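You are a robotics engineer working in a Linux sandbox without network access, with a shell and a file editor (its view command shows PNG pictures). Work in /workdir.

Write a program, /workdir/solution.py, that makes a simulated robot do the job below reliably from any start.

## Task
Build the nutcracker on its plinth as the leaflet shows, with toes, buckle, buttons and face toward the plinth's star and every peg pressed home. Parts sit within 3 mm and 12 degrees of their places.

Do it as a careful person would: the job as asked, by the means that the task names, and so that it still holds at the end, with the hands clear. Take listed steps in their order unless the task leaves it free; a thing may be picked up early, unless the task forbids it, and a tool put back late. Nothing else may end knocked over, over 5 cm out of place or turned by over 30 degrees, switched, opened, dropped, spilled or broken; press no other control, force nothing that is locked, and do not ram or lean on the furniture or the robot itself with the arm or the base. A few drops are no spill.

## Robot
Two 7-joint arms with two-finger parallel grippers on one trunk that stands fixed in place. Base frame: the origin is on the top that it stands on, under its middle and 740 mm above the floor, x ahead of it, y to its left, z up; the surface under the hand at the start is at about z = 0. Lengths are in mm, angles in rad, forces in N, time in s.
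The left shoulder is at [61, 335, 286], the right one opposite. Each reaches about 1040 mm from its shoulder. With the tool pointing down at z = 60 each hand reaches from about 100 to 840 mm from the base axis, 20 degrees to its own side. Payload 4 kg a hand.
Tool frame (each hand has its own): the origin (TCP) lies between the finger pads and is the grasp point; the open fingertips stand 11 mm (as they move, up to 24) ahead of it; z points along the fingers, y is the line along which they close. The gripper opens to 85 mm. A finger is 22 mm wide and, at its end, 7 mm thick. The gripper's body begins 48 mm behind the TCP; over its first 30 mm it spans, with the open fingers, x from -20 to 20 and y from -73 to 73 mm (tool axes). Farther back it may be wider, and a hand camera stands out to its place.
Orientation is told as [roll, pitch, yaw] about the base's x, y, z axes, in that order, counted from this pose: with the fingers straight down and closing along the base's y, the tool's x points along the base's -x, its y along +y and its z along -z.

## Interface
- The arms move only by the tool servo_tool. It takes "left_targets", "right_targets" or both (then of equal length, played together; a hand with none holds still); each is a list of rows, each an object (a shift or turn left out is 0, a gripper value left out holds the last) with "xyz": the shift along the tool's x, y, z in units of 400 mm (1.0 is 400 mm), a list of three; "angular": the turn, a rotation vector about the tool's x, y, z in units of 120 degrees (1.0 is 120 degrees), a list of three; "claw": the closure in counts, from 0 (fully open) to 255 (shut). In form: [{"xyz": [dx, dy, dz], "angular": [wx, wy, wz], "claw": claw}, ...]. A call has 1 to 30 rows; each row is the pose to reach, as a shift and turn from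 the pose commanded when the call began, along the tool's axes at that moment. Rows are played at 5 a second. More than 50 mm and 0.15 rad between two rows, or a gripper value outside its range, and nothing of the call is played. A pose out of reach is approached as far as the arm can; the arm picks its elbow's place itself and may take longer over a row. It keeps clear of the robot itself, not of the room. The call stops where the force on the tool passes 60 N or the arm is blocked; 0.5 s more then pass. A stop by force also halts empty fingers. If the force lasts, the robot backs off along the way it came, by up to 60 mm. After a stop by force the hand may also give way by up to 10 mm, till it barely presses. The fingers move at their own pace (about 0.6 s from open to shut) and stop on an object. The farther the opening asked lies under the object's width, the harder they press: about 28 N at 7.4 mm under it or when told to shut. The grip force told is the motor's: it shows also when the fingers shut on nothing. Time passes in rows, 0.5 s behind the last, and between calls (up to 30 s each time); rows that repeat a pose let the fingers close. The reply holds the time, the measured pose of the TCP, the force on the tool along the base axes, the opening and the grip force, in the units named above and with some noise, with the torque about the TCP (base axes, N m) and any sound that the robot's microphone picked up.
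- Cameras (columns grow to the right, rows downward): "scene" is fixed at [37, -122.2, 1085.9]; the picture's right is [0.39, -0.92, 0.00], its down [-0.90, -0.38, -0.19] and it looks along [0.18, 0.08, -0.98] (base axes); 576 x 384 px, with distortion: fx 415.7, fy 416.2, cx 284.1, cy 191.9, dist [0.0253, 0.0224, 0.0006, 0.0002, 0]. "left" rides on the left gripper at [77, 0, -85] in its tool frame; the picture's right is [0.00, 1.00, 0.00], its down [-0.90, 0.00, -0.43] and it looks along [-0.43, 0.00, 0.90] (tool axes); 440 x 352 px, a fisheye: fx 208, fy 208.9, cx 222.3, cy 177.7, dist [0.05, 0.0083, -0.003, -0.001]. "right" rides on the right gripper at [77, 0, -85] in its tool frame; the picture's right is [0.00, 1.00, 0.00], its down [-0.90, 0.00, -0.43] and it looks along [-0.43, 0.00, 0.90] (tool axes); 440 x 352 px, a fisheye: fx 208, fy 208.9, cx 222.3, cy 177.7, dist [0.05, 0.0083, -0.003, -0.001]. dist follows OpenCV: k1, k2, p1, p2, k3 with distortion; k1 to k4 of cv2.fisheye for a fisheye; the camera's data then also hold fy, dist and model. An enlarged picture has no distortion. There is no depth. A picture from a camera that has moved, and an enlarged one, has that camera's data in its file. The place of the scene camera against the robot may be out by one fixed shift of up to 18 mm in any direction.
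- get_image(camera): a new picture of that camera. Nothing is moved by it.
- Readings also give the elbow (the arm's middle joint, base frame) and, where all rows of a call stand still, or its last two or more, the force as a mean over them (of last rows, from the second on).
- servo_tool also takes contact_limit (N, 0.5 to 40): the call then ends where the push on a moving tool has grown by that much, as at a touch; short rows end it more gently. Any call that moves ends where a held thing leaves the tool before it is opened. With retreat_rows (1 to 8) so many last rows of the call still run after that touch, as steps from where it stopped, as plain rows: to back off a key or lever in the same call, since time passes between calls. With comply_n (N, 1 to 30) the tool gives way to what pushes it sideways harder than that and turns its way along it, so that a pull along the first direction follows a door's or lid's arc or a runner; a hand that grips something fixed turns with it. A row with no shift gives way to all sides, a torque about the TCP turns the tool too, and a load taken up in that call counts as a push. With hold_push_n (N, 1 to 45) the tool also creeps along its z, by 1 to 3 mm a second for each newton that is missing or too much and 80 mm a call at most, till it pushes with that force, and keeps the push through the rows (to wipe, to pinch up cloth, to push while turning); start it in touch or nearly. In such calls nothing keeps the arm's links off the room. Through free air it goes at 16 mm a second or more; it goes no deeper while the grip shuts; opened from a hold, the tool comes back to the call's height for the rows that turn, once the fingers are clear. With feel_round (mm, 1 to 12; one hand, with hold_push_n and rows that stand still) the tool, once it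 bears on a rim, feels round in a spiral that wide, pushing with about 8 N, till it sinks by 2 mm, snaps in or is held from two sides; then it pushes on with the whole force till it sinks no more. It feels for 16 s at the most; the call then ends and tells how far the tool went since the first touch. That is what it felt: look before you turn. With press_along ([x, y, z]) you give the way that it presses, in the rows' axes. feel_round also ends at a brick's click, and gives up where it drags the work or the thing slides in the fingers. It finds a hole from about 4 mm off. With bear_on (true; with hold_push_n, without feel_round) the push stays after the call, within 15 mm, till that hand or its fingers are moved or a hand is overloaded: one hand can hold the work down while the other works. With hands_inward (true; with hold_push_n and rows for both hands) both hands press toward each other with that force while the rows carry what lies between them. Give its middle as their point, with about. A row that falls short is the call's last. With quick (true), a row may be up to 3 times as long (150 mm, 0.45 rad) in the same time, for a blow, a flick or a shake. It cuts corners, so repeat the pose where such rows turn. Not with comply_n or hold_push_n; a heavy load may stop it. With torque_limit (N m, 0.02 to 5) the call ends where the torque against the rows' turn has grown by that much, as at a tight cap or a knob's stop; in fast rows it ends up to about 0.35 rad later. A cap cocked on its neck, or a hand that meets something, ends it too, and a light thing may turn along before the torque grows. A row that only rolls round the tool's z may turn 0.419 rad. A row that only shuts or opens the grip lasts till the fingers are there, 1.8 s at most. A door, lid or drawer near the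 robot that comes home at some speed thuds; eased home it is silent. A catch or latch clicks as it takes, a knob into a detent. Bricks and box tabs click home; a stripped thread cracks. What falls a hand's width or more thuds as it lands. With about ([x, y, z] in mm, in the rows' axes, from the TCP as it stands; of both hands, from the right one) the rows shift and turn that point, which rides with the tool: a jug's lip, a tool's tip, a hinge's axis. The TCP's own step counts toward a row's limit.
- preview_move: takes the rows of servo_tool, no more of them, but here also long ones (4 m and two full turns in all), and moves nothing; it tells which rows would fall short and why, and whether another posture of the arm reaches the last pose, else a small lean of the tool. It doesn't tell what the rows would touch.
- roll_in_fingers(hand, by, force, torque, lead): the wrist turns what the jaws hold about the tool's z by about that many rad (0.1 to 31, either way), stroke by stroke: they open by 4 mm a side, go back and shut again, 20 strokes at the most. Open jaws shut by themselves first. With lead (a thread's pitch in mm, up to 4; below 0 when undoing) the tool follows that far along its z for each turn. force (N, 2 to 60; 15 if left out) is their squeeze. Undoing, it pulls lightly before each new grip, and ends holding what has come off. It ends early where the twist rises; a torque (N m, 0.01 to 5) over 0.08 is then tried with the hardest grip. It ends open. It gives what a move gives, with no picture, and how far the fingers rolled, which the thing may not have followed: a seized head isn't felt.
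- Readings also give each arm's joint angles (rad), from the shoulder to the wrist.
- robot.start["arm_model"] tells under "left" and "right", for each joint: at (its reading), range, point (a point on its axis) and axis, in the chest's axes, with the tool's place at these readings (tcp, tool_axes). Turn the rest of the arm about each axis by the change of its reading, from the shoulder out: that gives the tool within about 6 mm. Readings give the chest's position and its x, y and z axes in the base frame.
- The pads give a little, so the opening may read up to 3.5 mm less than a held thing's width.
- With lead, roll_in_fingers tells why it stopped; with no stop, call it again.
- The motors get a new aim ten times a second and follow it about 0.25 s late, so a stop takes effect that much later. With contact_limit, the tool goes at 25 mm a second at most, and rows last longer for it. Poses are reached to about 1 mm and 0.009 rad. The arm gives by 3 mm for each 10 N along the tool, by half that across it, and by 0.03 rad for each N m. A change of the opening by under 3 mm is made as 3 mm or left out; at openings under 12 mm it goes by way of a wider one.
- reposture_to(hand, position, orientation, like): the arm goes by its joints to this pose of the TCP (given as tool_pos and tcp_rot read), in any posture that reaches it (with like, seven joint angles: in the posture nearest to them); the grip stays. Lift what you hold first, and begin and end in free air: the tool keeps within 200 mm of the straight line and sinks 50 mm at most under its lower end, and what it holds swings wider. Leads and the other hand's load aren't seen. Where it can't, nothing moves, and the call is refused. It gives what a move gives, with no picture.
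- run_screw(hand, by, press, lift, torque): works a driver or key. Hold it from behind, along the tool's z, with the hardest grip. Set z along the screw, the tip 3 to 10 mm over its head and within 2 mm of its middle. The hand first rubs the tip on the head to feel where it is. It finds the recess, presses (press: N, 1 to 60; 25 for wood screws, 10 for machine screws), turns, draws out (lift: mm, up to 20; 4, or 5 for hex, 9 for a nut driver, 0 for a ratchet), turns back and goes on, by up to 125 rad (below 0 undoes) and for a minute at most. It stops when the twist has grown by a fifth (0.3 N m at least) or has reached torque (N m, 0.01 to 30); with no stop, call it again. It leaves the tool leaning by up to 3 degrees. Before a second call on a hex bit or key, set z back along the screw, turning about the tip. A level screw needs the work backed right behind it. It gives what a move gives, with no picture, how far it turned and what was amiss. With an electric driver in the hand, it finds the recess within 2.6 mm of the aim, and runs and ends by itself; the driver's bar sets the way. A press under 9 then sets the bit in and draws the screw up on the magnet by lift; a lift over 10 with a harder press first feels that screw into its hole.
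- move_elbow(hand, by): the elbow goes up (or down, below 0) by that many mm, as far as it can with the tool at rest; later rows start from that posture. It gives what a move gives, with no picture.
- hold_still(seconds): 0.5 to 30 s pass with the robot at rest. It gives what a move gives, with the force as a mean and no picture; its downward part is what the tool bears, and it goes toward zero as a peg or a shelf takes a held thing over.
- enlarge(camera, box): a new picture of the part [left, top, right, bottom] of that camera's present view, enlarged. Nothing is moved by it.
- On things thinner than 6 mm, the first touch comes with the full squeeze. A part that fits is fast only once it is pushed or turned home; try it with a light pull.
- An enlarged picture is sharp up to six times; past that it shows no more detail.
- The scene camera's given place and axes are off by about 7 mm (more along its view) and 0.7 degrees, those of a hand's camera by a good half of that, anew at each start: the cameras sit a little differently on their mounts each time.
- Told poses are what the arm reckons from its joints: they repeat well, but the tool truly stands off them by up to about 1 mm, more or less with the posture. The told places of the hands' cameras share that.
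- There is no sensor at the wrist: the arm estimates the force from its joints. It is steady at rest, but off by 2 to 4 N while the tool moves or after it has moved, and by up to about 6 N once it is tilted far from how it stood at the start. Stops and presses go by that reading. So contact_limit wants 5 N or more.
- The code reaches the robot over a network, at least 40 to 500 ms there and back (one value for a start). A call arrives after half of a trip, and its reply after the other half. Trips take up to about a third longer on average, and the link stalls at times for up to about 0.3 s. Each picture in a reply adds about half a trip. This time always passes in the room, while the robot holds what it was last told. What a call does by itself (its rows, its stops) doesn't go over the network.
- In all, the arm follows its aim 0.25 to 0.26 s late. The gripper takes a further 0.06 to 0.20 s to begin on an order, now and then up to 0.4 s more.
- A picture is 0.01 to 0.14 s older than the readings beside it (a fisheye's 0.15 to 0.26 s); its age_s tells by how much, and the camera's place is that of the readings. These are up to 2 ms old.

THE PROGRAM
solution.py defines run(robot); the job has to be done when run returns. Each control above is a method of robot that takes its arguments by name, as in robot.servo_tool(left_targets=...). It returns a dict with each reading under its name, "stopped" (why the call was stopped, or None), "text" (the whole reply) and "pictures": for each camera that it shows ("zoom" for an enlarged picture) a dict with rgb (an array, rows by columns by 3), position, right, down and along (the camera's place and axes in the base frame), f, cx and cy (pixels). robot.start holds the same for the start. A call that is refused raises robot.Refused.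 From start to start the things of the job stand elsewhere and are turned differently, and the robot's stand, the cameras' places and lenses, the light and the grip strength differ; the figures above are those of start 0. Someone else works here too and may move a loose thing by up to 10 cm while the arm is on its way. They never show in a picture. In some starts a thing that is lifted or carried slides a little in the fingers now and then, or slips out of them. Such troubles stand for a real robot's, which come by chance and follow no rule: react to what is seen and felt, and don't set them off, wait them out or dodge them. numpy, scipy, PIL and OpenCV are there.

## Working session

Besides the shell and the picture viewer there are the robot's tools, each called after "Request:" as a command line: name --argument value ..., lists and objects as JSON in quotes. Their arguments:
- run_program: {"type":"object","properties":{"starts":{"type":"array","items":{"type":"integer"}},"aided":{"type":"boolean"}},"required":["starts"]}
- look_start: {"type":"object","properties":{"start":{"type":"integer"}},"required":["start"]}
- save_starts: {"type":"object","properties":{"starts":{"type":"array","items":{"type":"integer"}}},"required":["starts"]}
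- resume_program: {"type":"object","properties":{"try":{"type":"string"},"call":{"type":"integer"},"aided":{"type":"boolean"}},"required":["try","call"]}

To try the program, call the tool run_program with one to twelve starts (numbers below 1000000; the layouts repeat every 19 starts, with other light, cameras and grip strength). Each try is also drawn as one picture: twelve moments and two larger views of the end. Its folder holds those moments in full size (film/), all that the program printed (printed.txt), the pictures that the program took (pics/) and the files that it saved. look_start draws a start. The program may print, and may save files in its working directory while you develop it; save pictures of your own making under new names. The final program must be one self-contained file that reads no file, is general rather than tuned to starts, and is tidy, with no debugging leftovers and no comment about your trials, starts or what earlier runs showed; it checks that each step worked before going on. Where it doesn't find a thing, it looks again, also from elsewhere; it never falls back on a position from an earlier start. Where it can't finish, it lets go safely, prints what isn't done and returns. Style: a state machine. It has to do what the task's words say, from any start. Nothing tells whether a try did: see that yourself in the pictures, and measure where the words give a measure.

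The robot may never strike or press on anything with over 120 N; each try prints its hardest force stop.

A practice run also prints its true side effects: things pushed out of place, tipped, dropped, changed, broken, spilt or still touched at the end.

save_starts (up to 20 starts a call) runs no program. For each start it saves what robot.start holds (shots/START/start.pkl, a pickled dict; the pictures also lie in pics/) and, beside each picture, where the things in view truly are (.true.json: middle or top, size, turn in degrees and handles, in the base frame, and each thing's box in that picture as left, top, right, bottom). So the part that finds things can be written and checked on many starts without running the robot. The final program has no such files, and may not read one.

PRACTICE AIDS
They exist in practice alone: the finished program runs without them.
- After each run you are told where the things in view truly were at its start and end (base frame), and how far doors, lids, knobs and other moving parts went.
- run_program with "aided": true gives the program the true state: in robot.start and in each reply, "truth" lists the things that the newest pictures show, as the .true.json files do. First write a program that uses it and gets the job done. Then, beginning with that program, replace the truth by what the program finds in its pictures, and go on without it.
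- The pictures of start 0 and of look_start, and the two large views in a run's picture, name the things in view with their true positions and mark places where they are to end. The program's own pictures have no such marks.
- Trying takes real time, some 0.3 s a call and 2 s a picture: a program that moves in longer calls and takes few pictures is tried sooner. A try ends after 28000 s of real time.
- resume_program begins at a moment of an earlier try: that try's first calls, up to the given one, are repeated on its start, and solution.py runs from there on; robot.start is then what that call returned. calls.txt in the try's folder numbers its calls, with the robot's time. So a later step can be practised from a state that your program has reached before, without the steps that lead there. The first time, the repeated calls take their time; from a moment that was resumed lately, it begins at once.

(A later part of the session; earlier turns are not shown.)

```bash
cd /workdir/dev; cat p2c_search.py | sed -n 1,90p; sed -n 1,77p p2b_fit.py | grep -n "def judge" -B6 -A22
```

```text
# ---------------------------------------------------------------- searching for poses

class Witness:
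    """Views that vouch for poses of a shape by its paints, given the rest of the scene."""

    def __init__(self, views, scene):
        self.views, self.evidence = views, [view.evidence(scene) for view in views]

    def weigh(self, shape, poses, count):
        """For each pose: the log odds summed over the area that shows, and that area (square mm)."""
        points, normals, paints, patch = shape.skin(count)
        points, normals = np.float32(points.T), np.float32(normals.T)
        total, shown = np.zeros(len(poses)), np.zeros(len(poses))
        centres = carry(poses, shape.centre)
        for view, (odds, depth) in zip(self.views, self.evidence):
            far = np.linalg.norm(centres - view.eye, axis=1)
            near = np.nonzero(view.inside(view.project(centres), -view.f * shape.radius / far.min()))[0]
            if not len(near):
                continue
            seen = np.float32(inverse(view.pose) @ poses[near])
            local = seen[:, :3, :3] @ points + seen[:, :3, 3:]
            x, y, z = local[:, 0], local[:, 1], np.maximum(local[:, 2], 20)
            length = np.sqrt(x * x + y * y + z * z)
            column = np.floor((x / z * view.f + view.middle[0] + 0.5) / 2).astype(np.int32)
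            row = np.floor((y / z * view.f + view.middle[1] + 0.5) / 2).astype(np.int32)
            inside = (column >= 0) & (column < depth.shape[1]) & (row >= 0) & (row < depth.shape[0])
            index = (row * depth.shape[1] + column) * inside
            facing = np.maximum(-np.sum((seen[:, :3, :3] @ normals) * local, 1), 0) / length
            area = facing * (inside & (length < depth.ravel()[index] + 3)) * (np.median(far[near]) / length) ** 2
            total[near] += patch * np.sum(area * odds.ravel()[index * odds.shape[2] + paints], 1)
            shown[near] += patch * area.sum(1)
        return total, shown

    def standing_out(self, points, paints):
        """Whether one of these paints shows at each point in all views that see it, and in some."""
        least = np.full(len(points), np.inf)
        for view, (odds, depth) in zip(self.views, self.evidence):
            pixels = view.project(points)
            column, row = np.clip((pixels + 0.5) // 2, 0, view.size // 2 - 1).astype(int).T
            sees = view.inside(pixels) & (np.linalg.norm(points - view.eye, axis=1) < depth[row, column] + 3)
            best = cv2.dilate(cv2.blur(odds[..., paints].max(-1), (3, 3)), np.ones((5, 5), np.uint8))
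            least[sees] = np.minimum(least, best[row, column])[sees]
        return np.isfinite(least) & (least > 0.7)

    def search(self, shape, seeds, spread, keep=12, settle=None, rounds=9):
        """Climbs from the best of the seeds by random steps of about the spread (six values, mm and
        degrees, base axes). Returns the poses reached and their scores, best first."""
        random = np.random.default_rng(len(seeds))
        scores = np.concatenate([self.weigh(shape, batch, 60)[0]
                                 for batch in np.array_split(seeds, len(seeds) // 4000 + 1)])
        poses = seeds[distinct(shape, seeds, scores, keep, max(spread[:3]) * 1.5)]
        for number in range(rounds):
            steps = random.normal(size=(len(poses), 30, 6)) * spread * 0.78 ** number
            steps *= random.random(steps.shape) < 0.6
            steps[..., 3:] = np.radians(steps[..., 3:])
            steps[:, 0] = 0
            tried = nudged(poses[:, None], steps, carry(poses, shape.centre)[:, None]).reshape(-1, 4, 4)
            tried = settle(shape, tried) if settle else tried
            scores = self.weigh(shape, tried, 200 if number < rounds - 3 else 700)[0].reshape(len(poses), -1)
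            poses, scores = tried.reshape(-1, 30, 4, 4)[np.arange(len(poses)), scores.argmax(1)], scores.max(1)
            order = np.argsort(-scores)[:max(3, len(poses) * 3 // 4) if number > 1 else None]
            poses, scores = poses[order], scores[order]
        return poses, scores


Trial = collections.namedtuple("Trial", "body score hits share quality")


def judge(witness, scene, shape, pose, slack=(4, 4, 4, 8, 8, 8)):
    """Fits a shape by its edges from a rough pose, and weighs edges and paints together."""
    body = Body(shape, pose)
    hits, count = fit([copy.copy(view) for view in witness.views], [body], [slack], scene,
                      view_slack=(0.5, 0.1))[0][0].sum(0)
    (odds,), (area,) = witness.weigh(shape, body.pose[None], 700)
    return Trial(body, odds + 14 * (hits - 0.3 * count), hits, hits / (count + 10), odds / (area + 30))


def distinct(shape, poses, scores, count, spacing):
    """The numbers of the best poses that differ from each other."""
    order = np.argsort(-scores)[:3000]
    marks = carry(poses[order], shape.centre + np.vstack([np.eye(3), -np.eye(3)]) * min(shape.radius, 60) / 2)
    chosen, free = [], np.ones(len(order), bool)
    while free.any() and len(chosen) < count:
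        chosen.append(free.argmax())
        free &= np.linalg.norm(marks - marks[chosen[-1]], axis=2).max(1) > spacing
    return order[chosen]
```

```bash
cd /workdir/dev; ls; cat build.sh; wc -l p*.py; ls ../runs | tail -20
```

```text
bak
bak2
build.sh
dv.py
e1.py
e10.py
e11.py
e12.py
e13.py
e14.py
e15.py
e2.py
e3.py
e4.py
e5.py
e6.py
e7.py
e8.py
e9.py
ed.py
exp3.py
fits.pkl
gmm.py
hooks.py
lab0.pkl
lab0.py
lg.sh
mo.py
old
p0_head.py
p1_solid.py
p1b_parts.py
p1c_tones.py
p2_view.py
p2b_fit.py
p2c_search.py
p3_robot.py
p4_arm.py
p5_room.py
p6_plan.py
p7_job.py
plans0.txt
show.py
t.py
t1.py
t_alt.py
t_bt.py
t_close.py
t_drop.py
t_fol.py
t_free.py
t_high.py
t_loc.py
t_pin.py
t_pl.py
t_plan.py
t_room.py
t_self.py
t_stock.py
t_tones.py
tones.pkl
truth_help.py
x_hop.py
#!/bin/sh
cd /workdir/dev; cat $(ls p[0-9]*.py | LC_ALL=C sort) > ../solution.py; [ "$1" = final ] || cat hooks.py >> ../solution.py; python3 -m pyflakes ../solution.py 2>/dev/null; python3 -c "compile(open('../solution.py').read(),'s','exec')"; wc -l ../solution.py
    79 p0_head.py
   135 p1_solid.py
   121 p1b_parts.py
    30 p1c_tones.py
   157 p2_view.py
    77 p2b_fit.py
   117 p2c_search.py
   189 p3_robot.py
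   346 p4_arm.py
   327 p5_room.py
   427 p6_plan.py
   510 p7_job.py
  2515 total
023_start45
023_start46
023_start47
023_start48
023_start49
023_start50
023_start51
023_start52
023_start53
024_start52
025_start52
026_start57
026_start58
026_start59
027_start59
028_start57
029_start57
030_start57
031_start57
032_start57
```

```bash
cd /workdir/dev; cat p5_room.py
```

```text
# ---------------------------------------------------------------- the parts and the room

class Part:
    """A part of the nutcracker: its seats on the plinth, the stops on its way there, whether it snaps home,
    and its crown, where it is pressed, with the width of what stands up from there between the fingers."""

    def __init__(self, name, shape, seats, crown, peg_length=10.0, leads=((0, 0, 22),), snaps=True,
                 symmetric=False, crown_peg=0.0):
        self.name, self.shape, self.seats, self.snaps, self.symmetric = name, shape, seats, snaps, symmetric
        self.crown, self.crown_peg = np.array(crown, float), crown_peg
        self.peg_length, self.leads = peg_length, np.array(leads, float)
        self.body, self.held, self.home, self.not_at = None, False, False, []


def list_parts():
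    """The parts in the leaflet's order. The legs share their seats."""
    feet = [(-13, 12, 24), (13, 12, 24)]
    return [
        Part("first leg", LEG, feet, (0, 0, 62), crown_peg=8),
        Part("second leg", LEG, feet, (0, 0, 62), crown_peg=8),
        Part("drum", DRUM, [(44, -22, 24)], (0, 0, 26), symmetric=True),
        Part("waist", WAIST, [(0, 12, 86)], (0, 0, 26), snaps=False),
        Part("coat", COAT, [(0, 12, 112)], (0, 0, 48)),
        Part("straight arm", STRAIGHT_ARM, [(23, 12, 160)], (1, 0, 6), 11.5, [(4, 0, 23)], snaps=False),
        Part("bent arm", BENT_ARM, [(-23, 12, 160)], (-1, 0, 6), 11.5, [(-4, 0, 23)], snaps=False),
        Part("head", HEAD, [(0, 12, 160)], (0, 0, 40)),
        Part("hat", HAT, [(0, 12, 200)], (0, 0, 42), symmetric=True),
        Part("plume", PLUME, [(0, 12, 242)], (0, 0, 27), 9, symmetric=True),
        Part("staff", STAFF, [(-41, -15, 24)], (0, 0, 174), 12, [(0, 0, 128), (0, 0, 22)], snaps=False, symmetric=True),
    ]


def slab(paint, xs, ys, zs):
    return Body(Shape([block(paint, xs, ys, zs)]), np.eye(4))


def apart(points, spots):
    """Whether the points lie well away from all these spots."""
    return np.all(np.linalg.norm((points - np.reshape(spots, (-1, 1, 3)))[..., :2], axis=-1) > 30, 0)


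def grid_over(xs, ys, step, z=0.0):
    x, y = np.meshgrid(np.arange(*xs, step), np.arange(*ys, step), indexing="ij")
    return np.stack([x, y, np.full(x.shape, z)], -1)


class Room:
    """What is known of the table and all that is on it."""

    def __init__(self, arms):
        self.parts, self.figure, self.leaflet, self.boards = list_parts(), None, None, []
        self.set_table(np.array([(-50.0, 650.0), (-550.0, 550.0)]))
        self.posts = [Body(POLE, np.eye(4))] + [Body(ARM_BASE, pose_of(arm.chain.shoulder * (1, 1, 0))) for arm in arms]
        self.usual_cast = np.zeros(3)

    def set_table(self, extent):
        """Takes it that walls stand at the table's far edge and sides."""
        self.extent, self.table = extent, slab("table", *extent, (-40, 0))
        (_, back), (right, left), wide = *extent, (-1500, 1500)
        self.walls = [slab("paper", xs, ys, (-40, 2000)) for xs, ys in (
            ((back - 8, 1500), wide), (wide, (left - 8, 1500)), (wide, (-1500, right + 8)))]

    def scene(self, without=()):
        """The bodies that show in pictures."""
        things = [self.table, *self.posts, self.leaflet, *self.boards, self.figure,
                  *(part.body for part in self.parts if not part.held)]
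        return [thing for thing in things if thing and thing not in without]

    def obstacles(self, without=()):
        return self.scene(without) + self.walls

    def next_part(self):
        return next((part for part in self.parts if not part.home), None)

    def fix(self, part, seat):
        """Makes a part one with the figure."""
        self.figure.shape = self.figure.shape.joined(part.shape, seat)
        part.body, part.home = None, True
        part.seats.remove(seat)

    def top_under(self, points):
        """The height of the table, board or plinth under each point."""
        height = np.zeros(points.shape[:-1])
        for body in [*self.boards, self.figure]:
            centre, half, _ = body.shape.bulks[0]
            over = np.all(np.abs((points - body.pose[:3, 3]) @ body.pose[:3, :2]) < half[:2], -1)
            height[over] = centre[2] + half[2]
        return height

    def settle(self, shape, poses):
        """The poses, raised or lowered till the shape about rests on what is under it.
        Those in which it would stand on end are put out of sight."""
        points = carry(poses, shape.skin(200)[0])
        tops = self.top_under(points)
        sunk = (tops - points[..., 2]).max(1)
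        rise = sunk - np.clip(sunk, -4, 2)
        headroom = tops.max(1) + resting_heights(shape).max() + 10 - carry(poses, shape.centre)[:, 2]
        return shifted(poses, UP * np.where(rise < headroom, rise, -500)[:, None])

    def stands(self, part):
        """The poses in which the boards' holes and rack, or its seat, may hold a part upright."""
        shape, spins, stands = part.shape, pose_of(rot=turn_about("z", np.arange(0, 360, 15))), []
        for board in self.boards:
            with_rack = board.shape is HEAD_BOARD
            if shape in (LEG, DRUM, HEAD, HAT, PLUME):
                stands += [board.pose @ pose_of((*at, 15)) @ spins for at in (HEAD_HOLES if with_rack else BODY_HOLES)]
            elif shape is COAT and not with_rack:
                stands.append(board.pose @ pose_of((70, 50, 15)) @ spins[::12])
            elif shape is STAFF and with_rack:
                stands.append(board.pose @ pose_of((95, 60, 15)) @ spins)
            elif shape in (STRAIGHT_ARM, BENT_ARM) and with_rack:
                near, far = (-21, -69) if shape is STRAIGHT_ARM else (-69, -21)
                stands.append(board.pose @ pose_of([(near, 60, 73), (far, 60, 73)]) @ spins[::12])
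        if part is self.next_part():
            stands += [self.figure.pose @ pose_of(seat + UP * up) @ spins for seat in part.seats for up in (0, 6)]
        return np.concatenate(stands + [np.zeros((0, 4, 4))])

    def presume_staff(self):
        """Till the staff is seen, or missed there, the hands keep clear of it as if it stood in its block."""
        staff = self.parts[-1]
        body = Body(STAFF, self.stands(staff)[0])
        if not staff.body and not staff.home and apart(body.centre[None], staff.not_at)[0]:
            staff.body = body

    def measure_table(self, views):
        """Finds the pictures' usual colour cast, and the table's edges."""
        middle = [slab("table", (80, 420), (-480, 480), (-30, 0))]
        self.usual_cast = colour_cast(np.concatenate([view.bare_tones(middle) for view in views]), np.zeros(3))
        ground = grid_over((-50, 1000), (-900, 900), 10)
        bare = np.zeros(ground.shape[:2], bool)
        for view in views:
            pixels = view.develop(self.scene(), self.usual_cast).project(ground)
            bare |= view.inside(pixels, 2) & (view.chance_at(pixels, PAINT["table"]) > 0.7)
        labels = cv2.connectedComponents(cv2.morphologyEx(np.uint8(bare), cv2.MORPH_OPEN, np.ones((4, 4), np.uint8)))[1]
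        sizes = np.bincount(labels.ravel())
        bare = (labels > 0) & (sizes[labels] > sizes[1:].max() / 5)
        xs, ys = ground[bare.sum(1) > 12, 0, 0], ground[0, bare.sum(0) > 12, 1]
        self.set_table(np.array([(xs.min(), xs.max() + 5), (ys.min() - 5, ys.max() + 5)]))

    def find_large(self, views, shape, step, turns, least=1.0):
        """The best pose of a large thing that stands on the table, or None."""
        witness = Witness(views, self.scene())
        seeds = pose_of(grid_over(*self.extent, step).reshape(-1, 1, 3), turns).reshape(-1, 4, 4)
        poses, scores = witness.search(shape, seeds, np.array([step, step, 0, 0, 0, 12]) * 0.6, rounds=12)
        shown = witness.weigh(shape, poses[:1], 700)[1][0]
        return poses[0] if scores[0] > least * max(shown, 7000) else None

    def find_figure(self, views):
        """Finds the plinth with what is built on it; a bare one is told end from end by its holes."""
        shape, before, self.figure = self.figure.shape if self.figure else PLINTH, self.figure, None
        pose = self.find_large(views, shape, 25, turn_about("z", np.arange(0, 360, 20)), 0.5)
        if pose is None:
            self.figure = before
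        elif shape is PLINTH:
            self.figure = self.best_by_holes(views, pose, [(PLINTH, 24, PLINTH_HOLES)])
        else:
            poses = [pose, pose @ pose_of(rot=turn_about("z", 180))]
            witness, slack = Witness(views, self.scene()), (6, 6, 0.3, 0.05, 0.05, 5)
            self.figure = max((judge(witness, self.scene(), shape, pose, slack) for pose in poses),
                              key=lambda trial: trial.score).body
        return pose is not None

    def find_furniture(self, views):
        if not self.leaflet:
            pose = self.find_large(views, LEAFLET, 40, turn_about("z", np.arange(-150, -29, 15)) @ LEAFLET_LEAN, 0.2)
            if pose is not None:
                leaflet = Body(LEAFLET, pose)
                fit([copy.copy(view) for view in views], [leaflet], [(15, 15, 2, 0.5, 0.5, 4)], self.scene(),
                    (25, 16, 10, 6, 3), (3, 0.1))
                self.leaflet = leaflet
        kinds = [(BODY_BOARD, 15, BODY_HOLES), (HEAD_BOARD, 15, HEAD_HOLES + ((95, 60), (-90, 60), (0, 60)))]
        for _ in range(2 - len(self.boards)):
            pose = self.find_large(views, BODY_BOARD, 40, turn_about("z", np.arange(0, 180, 15)))
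            if pose is not None:
                left = [kind for kind in kinds if all(kind[0] is not board.shape for board in self.boards)]
                self.boards.append(self.best_by_holes(views, pose, left))

    def best_by_holes(self, views, pose, kinds):
        """Of these shapes at a pose or half a turn from it, the one whose holes do not show its paint."""
        plain = Body(Shape(kinds[0][0].solids[:1]), pose)
        seeing = [copy.copy(view) for view in views if view.inside(view.project(plain.centre), -120)]
        fit(seeing, [plain], [(8, 8, 0.1, 0.01, 0.01, 4)], self.scene(), (12, 8, 5, 3, 2), (4, 0.1))
        choices = []
        for (shape, top, holes), spin in itertools.product(kinds, (0, 180)):
            body, marks = Body(shape, plain.pose @ pose_of(rot=turn_about("z", spin))), []
            points = carry(body.pose, np.c_[holes, np.full(len(holes), top)][:, None] + grid_over((-3, 4), (-3, 4), 3).reshape(-1, 3))
            for view in seeing:
                pixels = view.project(points)
                shows = view.inside(pixels[:, 4]) & np.isinf(view.cast(view.hiders + self.posts, pixels[:, 4])[0])
                marks += list(np.maximum(1 - view.chance_at(pixels, plain.shape.solids[0].paint),
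                                         view.chance_at(pixels, PAINT["hole"])).max(1)[shows] - 0.6)
            choices.append((sum(marks), body))
        return max(choices, key=lambda choice: choice[0])[1]

    def find_part(self, part, views, around=(0, 0, 0), within=np.inf, closely=False, shunned=()):
        """The likeliest poses of a part, anywhere or near a point but away from shunned spots,
        their scores and the mean score by area."""
        shape, witness = part.shape, Witness(views, self.scene([part.body]))
        paints = np.bincount(shape.skin(200)[2], minlength=len(PAINTS))
        places, stands = grid_over(*self.extent, np.clip(shape.radius / 3, 6, 10)).reshape(-1, 3), self.stands(part)

        def wanted(points):
            return apart(points, shunned) & (np.linalg.norm((points - around)[:, :2], axis=1) < within)

        places, stands = places[wanted(places)], stands[wanted(carry(stands, shape.centre))]
        places = places[clearance([self.leaflet, *self.walls, *self.posts], places[:, None] + UP * 10, 0) > 10 * (not closely)]
        places[:, 2] = self.top_under(places)
        turns, heights = resting_turns(shape), resting_heights(shape)
        places = places[witness.standing_out(places + UP * heights.min(), np.nonzero(paints > 20)[0])]
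        found = []
        if len(places):
            seeds = shifted(poses_at(shape, places, turns), UP * np.tile(heights, len(places))[:, None])
            found.append(witness.search(shape, seeds, np.array([4, 4, 2, 14, 14, 14]), 24 if closely else 12,
                                        self.settle, 12 if closely else 8))
        if part.body and np.isfinite(within) and not shunned:
            found.append(witness.search(shape, part.body.pose[None], np.array([2, 2, 2, 5, 5, 5]), rounds=8))
        if len(stands):
            poses, scores = witness.search(shape, stands, np.array([1.5, 1.5, 0.7, 0.7, 0.7, 4]), 8, rounds=8)
            found.append((poses, scores * 1.08))
        if not found:
            return np.zeros((0, 4, 4)), np.zeros(0), 0.0
        poses, scores = (np.concatenate(column) for column in zip(*found))
        poses, scores = poses[np.argsort(-scores)], -np.sort(-scores)
        return poses, scores, scores[0] / max(witness.weigh(shape, poses[:1], 700)[1][0], shape.skin(200)[3] * 25)

    def find_parts(self, views, parts):
        """Roughly finds parts, the large ones first, and each once more with the others known."""
        for part in parts:
            part.body = None
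        for part in sorted(parts, key=lambda part: -part.shape.skin(200)[3]) * 2:
            poses, _, quality = self.find_part(part, views, shunned=part.not_at)
            part.body = Body(part.shape, poses[0]) if quality > 0.6 else None
        self.presume_staff()

    def refit_board(self, board, views):
        fit([copy.copy(view) for view in views], [board], [(4, 4, 0.3, 0.02, 0.02, 1)], self.scene([board]),
            (8, 5, 3, 2, 1), (0.5, 0.1))

    def update_about(self, views, parts, point):
        """Corrects the poses of the boards and of these parts from close views of a point."""
        for board in self.boards:
            if clearance([board], point[None, None], 0)[0] < FAR:
                self.refit_board(board, views)
        for part in parts:
            poses, _, quality = self.find_part(part, views, part.body.centre if part.body else point, 40 if part.body else 130)
            if quality > 1.5:
                trial = judge(Witness(views, self.scene([part.body])), self.scene([part.body]), part.shape, poses[0])
                part.body = trial.body if trial.share > 0.55 else part.body

    def sinking(self, body):
        """How deep a body lies in the table or a board, but for a peg in a hole."""
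        points = carry(body.pose, body.shape.skin(200)[0])
        if body.pose[2, 2] > 0.99 and points[:, 2].min() > 0:
            return 0.0
        return max((self.top_under(points) - points[:, 2]).max(), 0.0)

    def merit(self, trial):
        return trial.score - 150 * max(self.sinking(trial.body) - 2, 0)

    def best_trial(self, part, views, around, within, least):
        """A part's likeliest pose near a point, fitted by its edges, or None if its paints are too faint.
        A glare or a shadow, which has the paints but not the edges, is passed over."""
        scene, trials = self.scene([part.body]), []
        witness = Witness(views, scene)
        while len(trials) < 3 and all(trial.share < 0.3 for trial in trials):
            poses, scores, quality = self.find_part(part, views, around, within, True,
                                                    [trial.body.centre for trial in trials])
            if quality < least:
                break
            poses = poses[distinct(part.shape, poses, scores, 4, 3)]
            trials.append(max((judge(witness, scene, part.shape, pose) for pose in poses), key=self.merit))
        return max(trials, key=lambda trial: trial.share, default=None)

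    def pin_down(self, part, views, around, within):
        """Finds a part's exact pose in close views. Returns by how much it beats the same pose
        upside down or back to front, or None if the part is not there."""
        best, scene = self.best_trial(part, views, around, within, 1.0), self.scene([part.body])
        if not best:
            return None
        witness, middle = Witness(views, scene), pose_of(UP * part.shape.bulks[0][0][2])
        halves = [turn_about(axis, 180) for axis in ("x" if part.symmetric else "xyz")]
        spins = [] if part.symmetric else list(turn_about("z", (45, 90, 135, 225, 270, 315)))
        for _ in range(3):
            rivals = [judge(witness, scene, part.shape, best.body.pose @ middle @ pose_of(rot=rot) @ inverse(middle))
                      for rot in halves + spins]
            margin = self.merit(best) - max(map(self.merit, rivals[:len(halves)]))
            if self.merit(best) >= max(map(self.merit, rivals)):
                break
            best = max(rivals, key=self.merit)
        if best.share < 0.45 or best.quality < 1.0:
            return None
        part.body = best.body
        return margin

    def follow(self, part, pose, views, scene):
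        """The pose of a part that should be at this one but may have slid, or None if it is not there."""
        shape, witness = part.shape, Witness(views, scene)
        best = judge(witness, scene, shape, pose, (2.5, 2.5, 2.5, 4, 4, 4))
        if best.share < 0.7:
            steps = np.random.default_rng(0).normal(size=(1500, 6)) * (7, 7, 7, 0.2, 0.2, 0.2)
            poses, scores = witness.search(shape, nudged(pose, steps, carry(pose, shape.centre)),
                                           np.array([3, 3, 3, 8, 8, 8]))
            trials = [judge(witness, scene, shape, other) for other in poses[distinct(shape, poses, scores, 4, 3)]]
            better = [trial for trial in trials if trial.hits > 1.15 * best.hits + 8 and trial.share > max(best.share, 0.45)]
            best = max(better, key=lambda trial: trial.score, default=best)
        if best.share < 0.36 or best.share + best.quality / 5 < 0.2:
            return None
        return spun_like(best.body.pose, pose) if part.symmetric else best.body.pose

    def gauge(self, part, pose, views):
        """Fits the figure and a part at it in the same views, as the hand that took the first one reckons.
        Returns the part's pose, or None if it is not there."""
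        scene = self.scene([self.figure, part.body])
        for view, doubt in zip(views, (0.4, 2.0)):
            view.doubt = doubt
        figure, body = Body(self.figure.shape, self.figure.pose), Body(part.shape, pose)
        hits, count = fit(views, [figure], [(4, 4, 1, 0.3, 0.3, 3)], scene + [body], (8, 5, 3, 2, 1), (1, 0.15))[0][0].sum(0)
        if hits < 0.3 * count + 20:
            raise FigureLost("the figure is not where it was")
        body.pose = self.follow(part, pose, views, scene + [figure])
        if body.pose is None:
            return None
        fit(views, [figure, body], [(1, 1, 1, 0.3, 0.3, 1), (2, 2, 2, 3, 3, 3)], scene, (2, 1, 0.6), (0.6, 0.1))
        self.figure.pose = figure.pose
        return spun_like(body.pose, pose) if part.symmetric else body.pose
```

```bash
cd /workdir/dev; cat p7_job.py
```

```text
# ---------------------------------------------------------------- the job

SETBACKS_ALLOWED = 14       # for each part
SURVEY_SPOTS = ((470, 420), (470, 110), (160, 130), (160, 480))     # for the left hand; mirrored for the right
ALL_ROUND = np.arange(0, 360, 20)
PECKS = [np.vstack([np.zeros(3), ways_up(np.arange(first, 360, 90), [0])[0] * aside])     # where a peg feels
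         for first, aside in ((0, 1.1), (45, 1.2), (0, 2.2), (45, 2.2))]                  # for its hole, round by round
LOOSE_FORCES = 5, 8, 12, 12         # the most that a part is pushed with, in the grip and then press by press,
SNAP_FORCES = 22, 28, 38, 45        # if it sits loosely and if it snaps home


class Job:
    """The state machine. Each state is a method that returns the next state, or raises a Setback."""

    def __init__(self, robot):
        self.link = Link(robot)
        self.arms = left, right = [Arm(self.link, hand) for hand in HANDS]
        left.other, right.other = right, left
        self.room = Room(self.arms)
        self.planner, self.random = Planner(self.room), np.random.default_rng(3)
        self.part = self.arm = self.plan = self.seat = self.spot = None
        self.surveys = self.setbacks = self.presses = self.snaps_before = 0
        self.views = []
        self.surveyed = self.helping = False

    def run(self):
        state = self.survey
        while state and self.setbacks < SETBACKS_ALLOWED:
            try:
                state = state()
            except Setback as setback:
                print(f"{self.part.name if self.part else 'survey'}: {setback}")
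                self.setbacks += 1
                state = functools.partial(self.recover, setback)
        self.finish()

    # ---- means that the states share

    def around(self, arm):
        return self.room.obstacles() + arm.other.bodies() + arm.other.held()

    def park(self, arm):
        if arm.parked and gap_between(arm.pose, arm.parked[0])[0] > 5:
            self.helping = False
            arm.travel(self.around(arm), *arm.parked)

    def park_both(self):
        """Parks the arms as far as that can be done; one may have to wait for the other."""
        for arm in self.arms * 2:
            with contextlib.suppress(Setback):
                self.park(arm)

    def make_way(self, arm):
        """Parks the other arm, if need be after this one."""
        try:
            self.park(arm.other)
        except NoWay:
            self.park(arm)
            self.park(arm.other)

    def travel(self, arm, pose, joints, later=()):
        """Moves an arm through the air. An idle arm that is in its way, now or in later postures, goes first."""
        other, postures = arm.other, np.array([joints, *later])
        if not other.load and min(gaps_at(other.bodies(), arm.chain.forward(postures)[0], arm.balls()).min(),
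                                  arm.chain.limb_gaps(other.bodies(), postures).min() + 15) < 30:
            self.make_way(arm)
        try:
            arm.travel(self.around(arm), pose, joints)
        except NoWay:
            if other.load:
                raise
            self.make_way(arm)
            arm.travel(self.around(arm), pose, joints)

    def photograph(self, arm, point, radius):
        return arm.photograph(point, radius).develop(self.room.scene() + arm.held() + arm.other.held(),
                                                     self.room.usual_cast)

    def station(self, arm, point, offsets, costs, subject=None, others=None):
        """Brings an arm's camera to look at a point, from the best of these offsets."""
        room, parked = self.room, arm.other.bodies(arm.other.parked[1])
        hiders = room.obstacles([room.table, subject]) + (others or arm.other.bodies())
        obstacles = room.obstacles() + (others or (arm.other.bodies() + arm.other.held() if arm.other.load else parked))
        self.travel(arm, *arm.vantage(obstacles, hiders, point, offsets, costs))

    def looks(self, arm, point, radius, distance, elevations, subject=None, unlike=(), along=(0, 0, 0)):
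        """Pictures of a point from about these elevations, as many as can be had: each from another side
        than the rest and the views that they are to be unlike, and by choice along a line."""
        views = []
        for wanted in elevations:
            ways, _, elevation = ways_up(ALL_ROUND, np.clip(wanted + np.array([-10, 0, 10, 25]), 15, 88))
            costs = np.abs(elevation - wanted) / 20 + self.random.random(len(ways)) * 0.2 - 2.5 * np.abs(ways @ along)
            for view in [*unlike, *views]:
                costs += np.maximum(65 - degrees_between(ways, view.eye - point), 0) / 12
            with contextlib.suppress(Setback):
                self.station(arm, point, ways * distance, costs, subject)
                views.append(self.photograph(arm, point, radius))
        return views

    def arm_for(self, point):
        """The arm on a point's side, unless it holds something."""
        arm = self.arms[int(point[1] < 0)]
        return arm.other if arm.load else arm

    def calibrate(self, arm):
        """Finds how the camera sits on its hand, from views of the plinth. Returns the change."""
        figure = self.room.figure
        views = self.looks(arm, figure.centre, 100, 250, (50, 50, 85, 50))
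        plinth = Body(figure.shape, figure.pose)
        found, _, twist = fit(views, [plinth], [(5, 5, 1, 0.1, 0.1, 2)], self.room.scene([figure]),
                              (12, 8, 5, 3, 2, 1, 0.6), mount_slack=(5, 0.6))
        if np.sum(found[0, :, 0] > 0.4 * found[0, :, 1]) < 3:
            raise FigureLost("the plinth does not show as it should")
        change = pose_of(twist[:3], turn(twist[3:]))
        arm.mount, arm.calibrated, figure.pose = arm.mount @ change, True, plinth.pose
        return change

    def goal(self, lead=(0, 0, 0)):
        """The tool's pose that puts the held part this far from its seat."""
        return self.room.figure.pose @ shifted(self.spot, lead) @ inverse(self.arm.grip)

    def offset(self, pose):
        """Where a part at this pose is, counted from its seat, and by how many degrees it is turned from it."""
        seat = self.room.figure.pose @ self.spot
        pose = spun_like(pose, seat) if self.part.symmetric else pose
        return (pose[:3, 3] - seat[:3, 3]) @ self.room.figure.pose[:3, :3], gap_between(pose, seat)[1]

    def height(self):
        """How far the held part is over its seat."""
        return self.offset(self.arm.pose @ self.arm.grip)[0][2]

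    def seated(self):
        """Whether the part stands in its seat, home or not."""
        off, turned = self.offset(self.part.body.pose)
        return np.hypot(*off[:2]) < 5 and turned < 10 and abs(off[2]) < self.part.peg_length - 1

    def snapped(self):
        return self.link.snaps > self.snaps_before

    def push(self, home):
        crown = carry(self.room.figure.pose @ self.spot, self.part.crown)
        self.arm.push(home, crown, (SNAP_FORCES if self.part.snaps else LOOSE_FORCES)[self.presses])
        self.arm.relax()

    def call_helper(self, postures):
        """Brings the idle hand's camera to see the seat from the side, clear of the working arm in these postures.
        The staff is seen along the line of the pads, about which it can swing."""
        arm, part, self.helping = self.arm, self.part, False
        point = carry(self.room.figure.pose @ self.spot, UP * (85 if part.shape is STAFF else 8))
        ghosts = arm.bodies() + arm.held() + [body for joints in postures for body in arm.bodies(joints)]
        tool = arm.chain.forward(postures[0])[0]
        ways, _, elevations = ways_up(ALL_ROUND, (15, 25, 35, 45, 55))
        costs = (np.abs(elevations - 25) / 20 + np.maximum(ways[:, 1] * arm.mirror[1], 0)
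                 + ((degrees_between(ways, (tool @ arm.mount)[:3, 3] - point) - 90) / 32) ** 2
                 + 8 * (part.shape is STAFF) * (1 - (unit(ways * (1, 1, 0)) @ tool[:3, 1]) ** 2))
        distances = np.array([[210], [280], [360], [450]])
        with contextlib.suppress(Setback):
            self.station(arm.other, point, (ways * distances[:, None]).reshape(-1, 3),
                         (costs + np.abs(distances - 260) / 130).ravel(), part.body, ghosts)
            self.helping = True
            if arm.other.width < 80:
                arm.other.open_to(85)

    def gauge(self, pose):
        """The pose of the part, expected at this one near its seat, as both cameras show it with the figure."""
        seat, part = self.room.figure.pose @ self.spot, self.part
        ends = np.concatenate([carry(pose, part.shape.corners), carry(seat, [(0, 0, -35)])])
        point = (ends.min(0) + ends.max(0)) / 2
        radius = np.linalg.norm(ends - point, axis=1).max() + 20
        views = [self.photograph(self.arm, point, radius)]
        if self.helping:
            tip_only = part.shape is STAFF and part.held
            views.append(self.photograph(self.arm.other, *((carry(pose, UP * 15), 100) if tip_only else (point, radius))))
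        return self.room.gauge(part, pose, views)

    def gauge_held(self):
        """Measures the held part at the figure. Returns by how much it has moved in the hand (mm, degrees)."""
        arm = self.arm
        pose = self.gauge(arm.pose @ arm.grip)
        if pose is None:
            raise Setback("it does not show in the hand")
        before, arm.grip = arm.grip, inverse(arm.pose) @ pose
        return gap_between(*(grip @ pose_of(self.part.shape.centre) for grip in (before, arm.grip)))

    def approach(self, plan):
        """Puts the open hand round the part as planned, after a last look at it from the way in."""
        room, part, arm, self.arm = self.room, self.part, plan.arm, plan.arm
        self.planner.tried.append((arm, plan.pick.inner))
        arm.open_to(plan.grasp["width"] + plan.spare)
        self.travel(arm, plan.pick.empty, plan.pick.joints[2], plan.pick.joints)
        arm.enter(backed(plan.pick.inner, plan.grasp["back"] + 10))
        view, scene = self.photograph(arm, part.body.centre, part.shape.radius + 20), room.scene([part.body])
        pose = room.follow(part, part.body.pose, [view], scene)
        sight = unit(part.body.centre - view.eye)
        if pose is None or np.linalg.norm(np.cross(carry(pose, part.shape.centre) - part.body.centre, sight)) > 4:
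            raise Setback("it has moved")
        before = part.body.pose
        fit(self.views[1:] + [view, copy.copy(view)], [part.body], [(2, 2, 2, 2, 2, 2)], scene, (3, 2, 1, 0.6), (0.5, 0.1))
        part.body.pose = spun_like(part.body.pose, before) if part.symmetric else part.body.pose
        arm.enter(part.body.pose @ plan.grasp["tool"])

    def take(self, plan):
        """Shuts the hand on the part as planned."""
        arm, part, grasp = plan.arm, self.part, plan.grasp
        self.approach(plan)
        arm.open_to(0)
        if not max(0 if grasp["rough"] else grasp["width"] - 5, 3) < arm.width < grasp["width"] + 3:
            arm.open_to(grasp["width"] + plan.spare)
            raise Setback("the fingers did not close on it")
        arm.load, arm.held_width, part.held = part.shape, arm.width + np.clip(grasp["width"] - arm.width, 1, 3.5), True
        arm.grip = inverse(arm.pose) @ part.body.pose
        arm.grip[1, 3] = inverse(grasp["tool"])[1, 3] + grasp["aside"]

    def let_go(self, back=10.0):
        """Opens the hand, draws it back by so much more than it must, and leaves the part where it is."""
        arm, part = self.arm, self.part
        grasp = grasp_held(arm)[0]
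        part.body, part.held, arm.load = arm.held()[0], False, None
        away = backed(arm.aim, grasp["back"] + back)
        arm.way_back = [arm.climb(self.around(arm), away[None], balls_for([grasp["width"] + NARROW_SPARE]))[0][0], away]
        arm.open_to(grasp["width"] + NARROW_SPARE)
        arm.withdraw()

    def put_away(self):
        """Lowers the held part onto a free spot, or where it is, and lets go."""
        plan = self.planner.putting_away(self.part, self.arm)
        if plan:
            with contextlib.suppress(NoWay):
                self.travel(self.arm, plan.place.loaded, plan.place.joints[1], plan.place.joints)
        self.arm.slide(shifted(self.arm.aim, -UP * 400), 5, contact_limit=7)
        self.let_go()

    # ---- states

    def survey(self):
        """Looks over the whole table and finds the plinth, the boards and the leaflet."""
        room, views = self.room, {}
        self.surveys, self.surveyed, self.helping = self.surveys + 1, False, False
        self.park_both()
        for arm in self.arms:
            arm.floor = TALL_HEIGHT
            arm.parked = arm.parked or arm.vantage(room.obstacles(), [], arm.mirror * (330, 400, 0),
                                                   ways_up((150, 180, 210), (70, 80))[0] * 520, np.zeros(6))
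        for arm in self.arms:
            spots = np.c_[SURVEY_SPOTS + self.random.normal(0, 40, (4, 2)) * (self.surveys > 1), np.zeros(4)]
            views[arm] = [view for spot in spots * arm.mirror if not arm.load
                          for view in self.looks(arm, spot, 270, 480, [78 if self.surveys % 2 else 62])]
        self.views = sum(views.values(), [])
        if len(self.views) < 3:
            raise Setback("the table cannot be looked over")
        if not room.figure:
            room.measure_table(self.views)
        if not room.find_figure(self.views):
            raise FigureLost("the plinth was not found")
        room.find_furniture(self.views)
        if not room.leaflet or len(room.boards) < 2:
            raise FigureLost("the boards and the leaflet were not all found")
        room.presume_staff()
        for arm in self.arms:
            arm.floor = LOOSE_HEIGHT
        for arm in self.arms[::-1]:
            change = np.eye(4) if arm.calibrated else self.calibrate(arm)
            for view in views[arm]:
                view.pose = view.pose @ change
        return self.take_stock

    def take_stock(self):
        """Looks over the boards and finds the loose parts."""
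        room = self.room
        for board in room.boards:
            self.views += self.looks(self.arm_for(board.centre), board.centre * (1, 1, 0) + UP * 40, 190, 400, (52, 52))
            room.refit_board(board, self.views)
        room.find_parts(self.views, [part for part in room.parts if not part.home and not part.held])
        self.surveyed = True
        return self.choose

    def choose(self):
        """Takes up the first part that is not home."""
        part = self.room.next_part()
        if part is not self.part:
            self.part, self.setbacks, self.snaps_before = part, 0, self.link.snaps
            self.planner.tried, self.planner.laid = [], []
        return part and (self.inspect if part.held else self.locate)

    def locate(self):
        """Looks closely at the part till its pose is certain, and at what lies next to it."""
        room, part, self.helping = self.room, self.part, False
        if not part.body:
            part.not_at = []
            raise Setback("it was not found")
        centre, size = part.body.centre, part.shape.radius
        arm, distance = self.arm_for(centre), 200 + size
        self.arm, self.presses = arm, 0
        self.views, margin = self.looks(arm, centre, size + 105, distance + 30, [65], part.body), None
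        if not self.views:
            self.park_both()
            self.views = self.looks(arm, centre, size + 105, distance + 90, [65], part.body)
        trial = self.views and room.best_trial(part, self.views, centre, 125, 0.5)
        part.body = trial.body if trial else part.body
        for _ in range(3 if trial else 0):
            front = part.body.pose[:3, 1] * (not part.symmetric)
            self.views += self.looks(arm, part.body.centre, size + 35, distance, [50], part.body, self.views, front)
            margin = room.pin_down(part, self.views, part.body.centre, 40)
            if margin is None or margin > 700:
                break
        if margin is None:
            part.body, part.not_at = None, part.not_at[-1:] + [centre]
            raise Setback("it is not where it was seen")
        for self.seat in part.seats:
            self.spot = pose_of(self.seat)
            if self.seated():
                return self.verify
        near = [other for other in room.parts if other is not part and not other.home and (
            not other.body or np.linalg.norm(other.body.centre - centre) < 190)]
        room.update_about(self.views, near, centre)
        return self.pick

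    def pick(self):
        """Takes the part and lifts it into free air."""
        part, plan = self.part, self.planner.plan(self.part, self.arms)
        if not plan or plan.cost - plan.goal.cost > 14 + self.setbacks:
            plan = cheapest([plan, self.planner.freeing(part, self.arms)])
        if not plan:
            return self.rake
        arm = plan.arm
        self.take(plan)
        top = arm.climb(self.around(arm), arm.aim[None], arm.balls()[None])[0][0]
        arm.way_back = [top]
        arm.go(shifted(arm.aim, UP * 14), 4)
        arm.go(top, CARRY_STEP)
        arm.way_back = []
        return self.set_aside if plan.grasp["rough"] else self.inspect

    def rake(self):
        """Slowly draws the part out of a narrow place with one finger, to take it where there is room."""
        plan = self.planner.raking(self.part, self.arms)
        if not plan:
            raise Setback("no grasp suits")
        arm = plan.arm
        self.setbacks += 1
        self.approach(plan)
        arm.slide(shifted(arm.aim, arm.aim[:3, 1] * RAKE_LENGTH), 2, contact_limit=7)
        arm.way_back += [backed(arm.aim, plan.grasp["back"] + 10), shifted(arm.aim, arm.aim[:3, 1] * -2)]
        arm.withdraw()
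        return self.locate

    def inspect(self):
        """Measures how the part sits in the hand."""
        arm, part = self.arm, self.part
        held = arm.held()[0]
        pose = self.room.follow(part, held.pose, [self.photograph(arm, held.centre, part.shape.radius + 15)],
                                self.room.scene())
        if pose is not None:
            arm.grip = inverse(arm.pose) @ pose
        return self.carry

    def carry(self):
        """Brings the part over its seat, or over a place to lay it down."""
        arm = self.arm
        self.plan = plan = self.planner.plan(self.part, self.arms)
        if not plan:
            return self.set_aside
        if plan.goal.seat:
            self.seat, self.spot = plan.goal.seat, inverse(self.room.figure.pose) @ plan.goal.pose
            self.call_helper(plan.place.joints)
        self.travel(arm, plan.place.loaded, plan.place.joints[1], plan.place.joints)
        return self.align if plan.goal.seat else self.lay_down if plan.goal.next_grasp is None else self.pass_on

    def lay_down(self):
        """Lays the part down to take it anew."""
        arm, inner = self.arm, self.plan.place.inner
        self.setbacks += 1
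        self.planner.laid.append(self.plan.goal.pose[2, :3])
        arm.enter(shifted(inner, self.plan.goal.lead))
        arm.slide(shifted(inner, -UP * 1.5), 2, contact_limit=6)
        arm.relax()
        self.let_go()
        return self.locate

    def pass_on(self):
        """Gives the part to the other hand."""
        giver, part = self.arm, self.part
        self.setbacks += 1
        part.body, self.views = giver.held()[0], []
        plan = self.planner.taking_over(part, giver.other, self.plan.goal.next_grasp)
        if not plan:
            raise Setback("the other hand cannot get at it")
        try:
            self.take(plan)
        finally:
            self.arm = giver
        self.let_go(PASSING_BACK)
        self.arm, part.held, plan.arm.way_back = plan.arm, True, []
        return self.inspect

    def set_aside(self):
        """Puts the part down anyhow, to take it anew."""
        self.setbacks += 1
        self.put_away()
        return self.locate

    def align(self):
        """Lowers the part to just over its seat, measuring on the way."""
        arm, figure = self.arm, self.room.figure.pose
        if not self.helping:
            self.call_helper(self.plan.place.joints)
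        slid, turned = self.gauge_held()
        if slid > 6 or turned > 8 or gap_between(figure, self.room.figure.pose)[0] > 8:
            self.setbacks += 1
            return self.carry
        for lead in self.part.leads:
            arm.enter(self.goal(lead))
            for _ in range(3):
                self.gauge_held()
                off, turned = self.offset(arm.pose @ arm.grip)
                if np.linalg.norm((off - lead)[:2]) > 7:
                    raise Setback("it has slid in the hand")
                arm.enter(self.goal(lead))
                if np.linalg.norm(off - lead) < 2 and turned < 2:
                    break
        return self.insert

    def insert(self):
        """Feels for the hole with the peg, and pushes the part home as far as the grip will.
        A peg that has been pushed in is never pulled back, as the figure would come along."""
        arm, length = self.arm, self.part.peg_length
        arm.way_back.append(self.goal(UP * (length + 4)))
        for asides in PECKS:
            for aside in asides:
                arm.slide(self.goal(aside + UP * (length + 3)), 4, contact_limit=9)
                for _ in range(2):
                    if self.height() > length + 0.5:
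                        arm.slide(self.goal(aside), 2, contact_limit=7)
                if self.height() < length - (2.3 if self.part.snaps else 5):
                    self.push(self.goal(aside))
                    self.let_go()
                    return self.verify
                arm.slide(self.goal(aside + UP * (length + 3)), 4)
            self.gauge_held()
        raise Setback("the peg does not find its hole")

    def verify(self):
        """Looks whether the part is home."""
        part = self.part
        if not self.helping:
            self.call_helper([self.arm.joints])
        pose = self.gauge(part.body.pose)
        if pose is not None:
            part.body.pose = pose
        if not self.snapped() and (pose is None or not self.seated()):
            raise Setback("it does not stand in its seat")
        off, turned = self.offset(part.body.pose)
        proud, askew = pose is not None and off[2] > 1.2, part.crown_peg and turned > 6 and self.presses < 3
        if askew or ((proud and not self.presses) if self.snapped() else proud or (part.snaps and self.presses < 2)):
            return self.press
        self.room.fix(part, self.seat)
        return self.choose

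    def press(self):
        """Presses the part home with the fingertips, which hold a leg by its upper peg and turn it straight."""
        part, opening = self.part, self.part.crown_peg and self.part.crown_peg + NARROW_SPARE
        if self.presses == len(SNAP_FORCES) - 1:
            raise Setback("it does not go home")
        self.presses += 1
        choices = [(*self.planner.pressing(part, arm, opening), arm) for arm in (self.arm, self.arm.other)]
        cost, inner, outer, joints, arm = min(choices, key=lambda choice: choice[0] + 3 * (choice[-1] is not self.arm))
        if np.isinf(cost):
            raise Setback("there is no room to press it")
        self.arm, self.helping, home = arm, self.helping and arm is self.arm, self.room.figure.pose @ self.spot
        arm.open_to(opening)
        self.travel(arm, outer, joints[1], joints)
        arm.enter(shifted(inner, UP * 3))
        arm.way_back.append(arm.aim)
        arm.open_to(0)
        straight = spun_like(part.body.pose, home)
        self.push(shifted(straight @ inverse(part.body.pose) @ inner, carry(home, part.crown) - carry(straight, part.crown)))
        arm.open_to(opening)
        arm.withdraw()
        part.body.pose = home
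        return self.verify

    def recover(self, setback):
        """Brings the hands back into free air and takes the work up again from what is known."""
        part = self.part
        for arm in self.arms:
            arm.withdraw()
            if arm.emptied():
                centre = arm.held()[0].centre
                part.body.pose = shifted(part.body.pose, (centre - part.body.centre) * (1, 1, 0))
                arm.load, part.held = None, False
        if isinstance(setback, FigureLost) or not self.surveyed or not part.body:
            return self.survey
        return self.set_aside if part.held and self.setbacks % 5 == 4 else self.choose

    def finish(self):
        """Leaves the hands empty and clear, and tells what is not done."""
        for arm in self.arms:
            with contextlib.suppress(Setback):
                arm.withdraw()
                if arm.load:
                    self.put_away()
        self.park_both()
        undone = [part.name for part in self.room.parts if not part.home]
        print("Not done: " + ", ".join(undone) if undone else "The nutcracker is built.")


def run(robot):
    Job(robot).run()
```

```bash
cd /workdir/dev; ./build.sh; grep -n "^RESUME\|^STOP_AT\|^FORCE" ../solution.py
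```

```text
2640 ../solution.py
2638:RESUME=None
2639:FORCE=None
2640:STOP_AT=None
```

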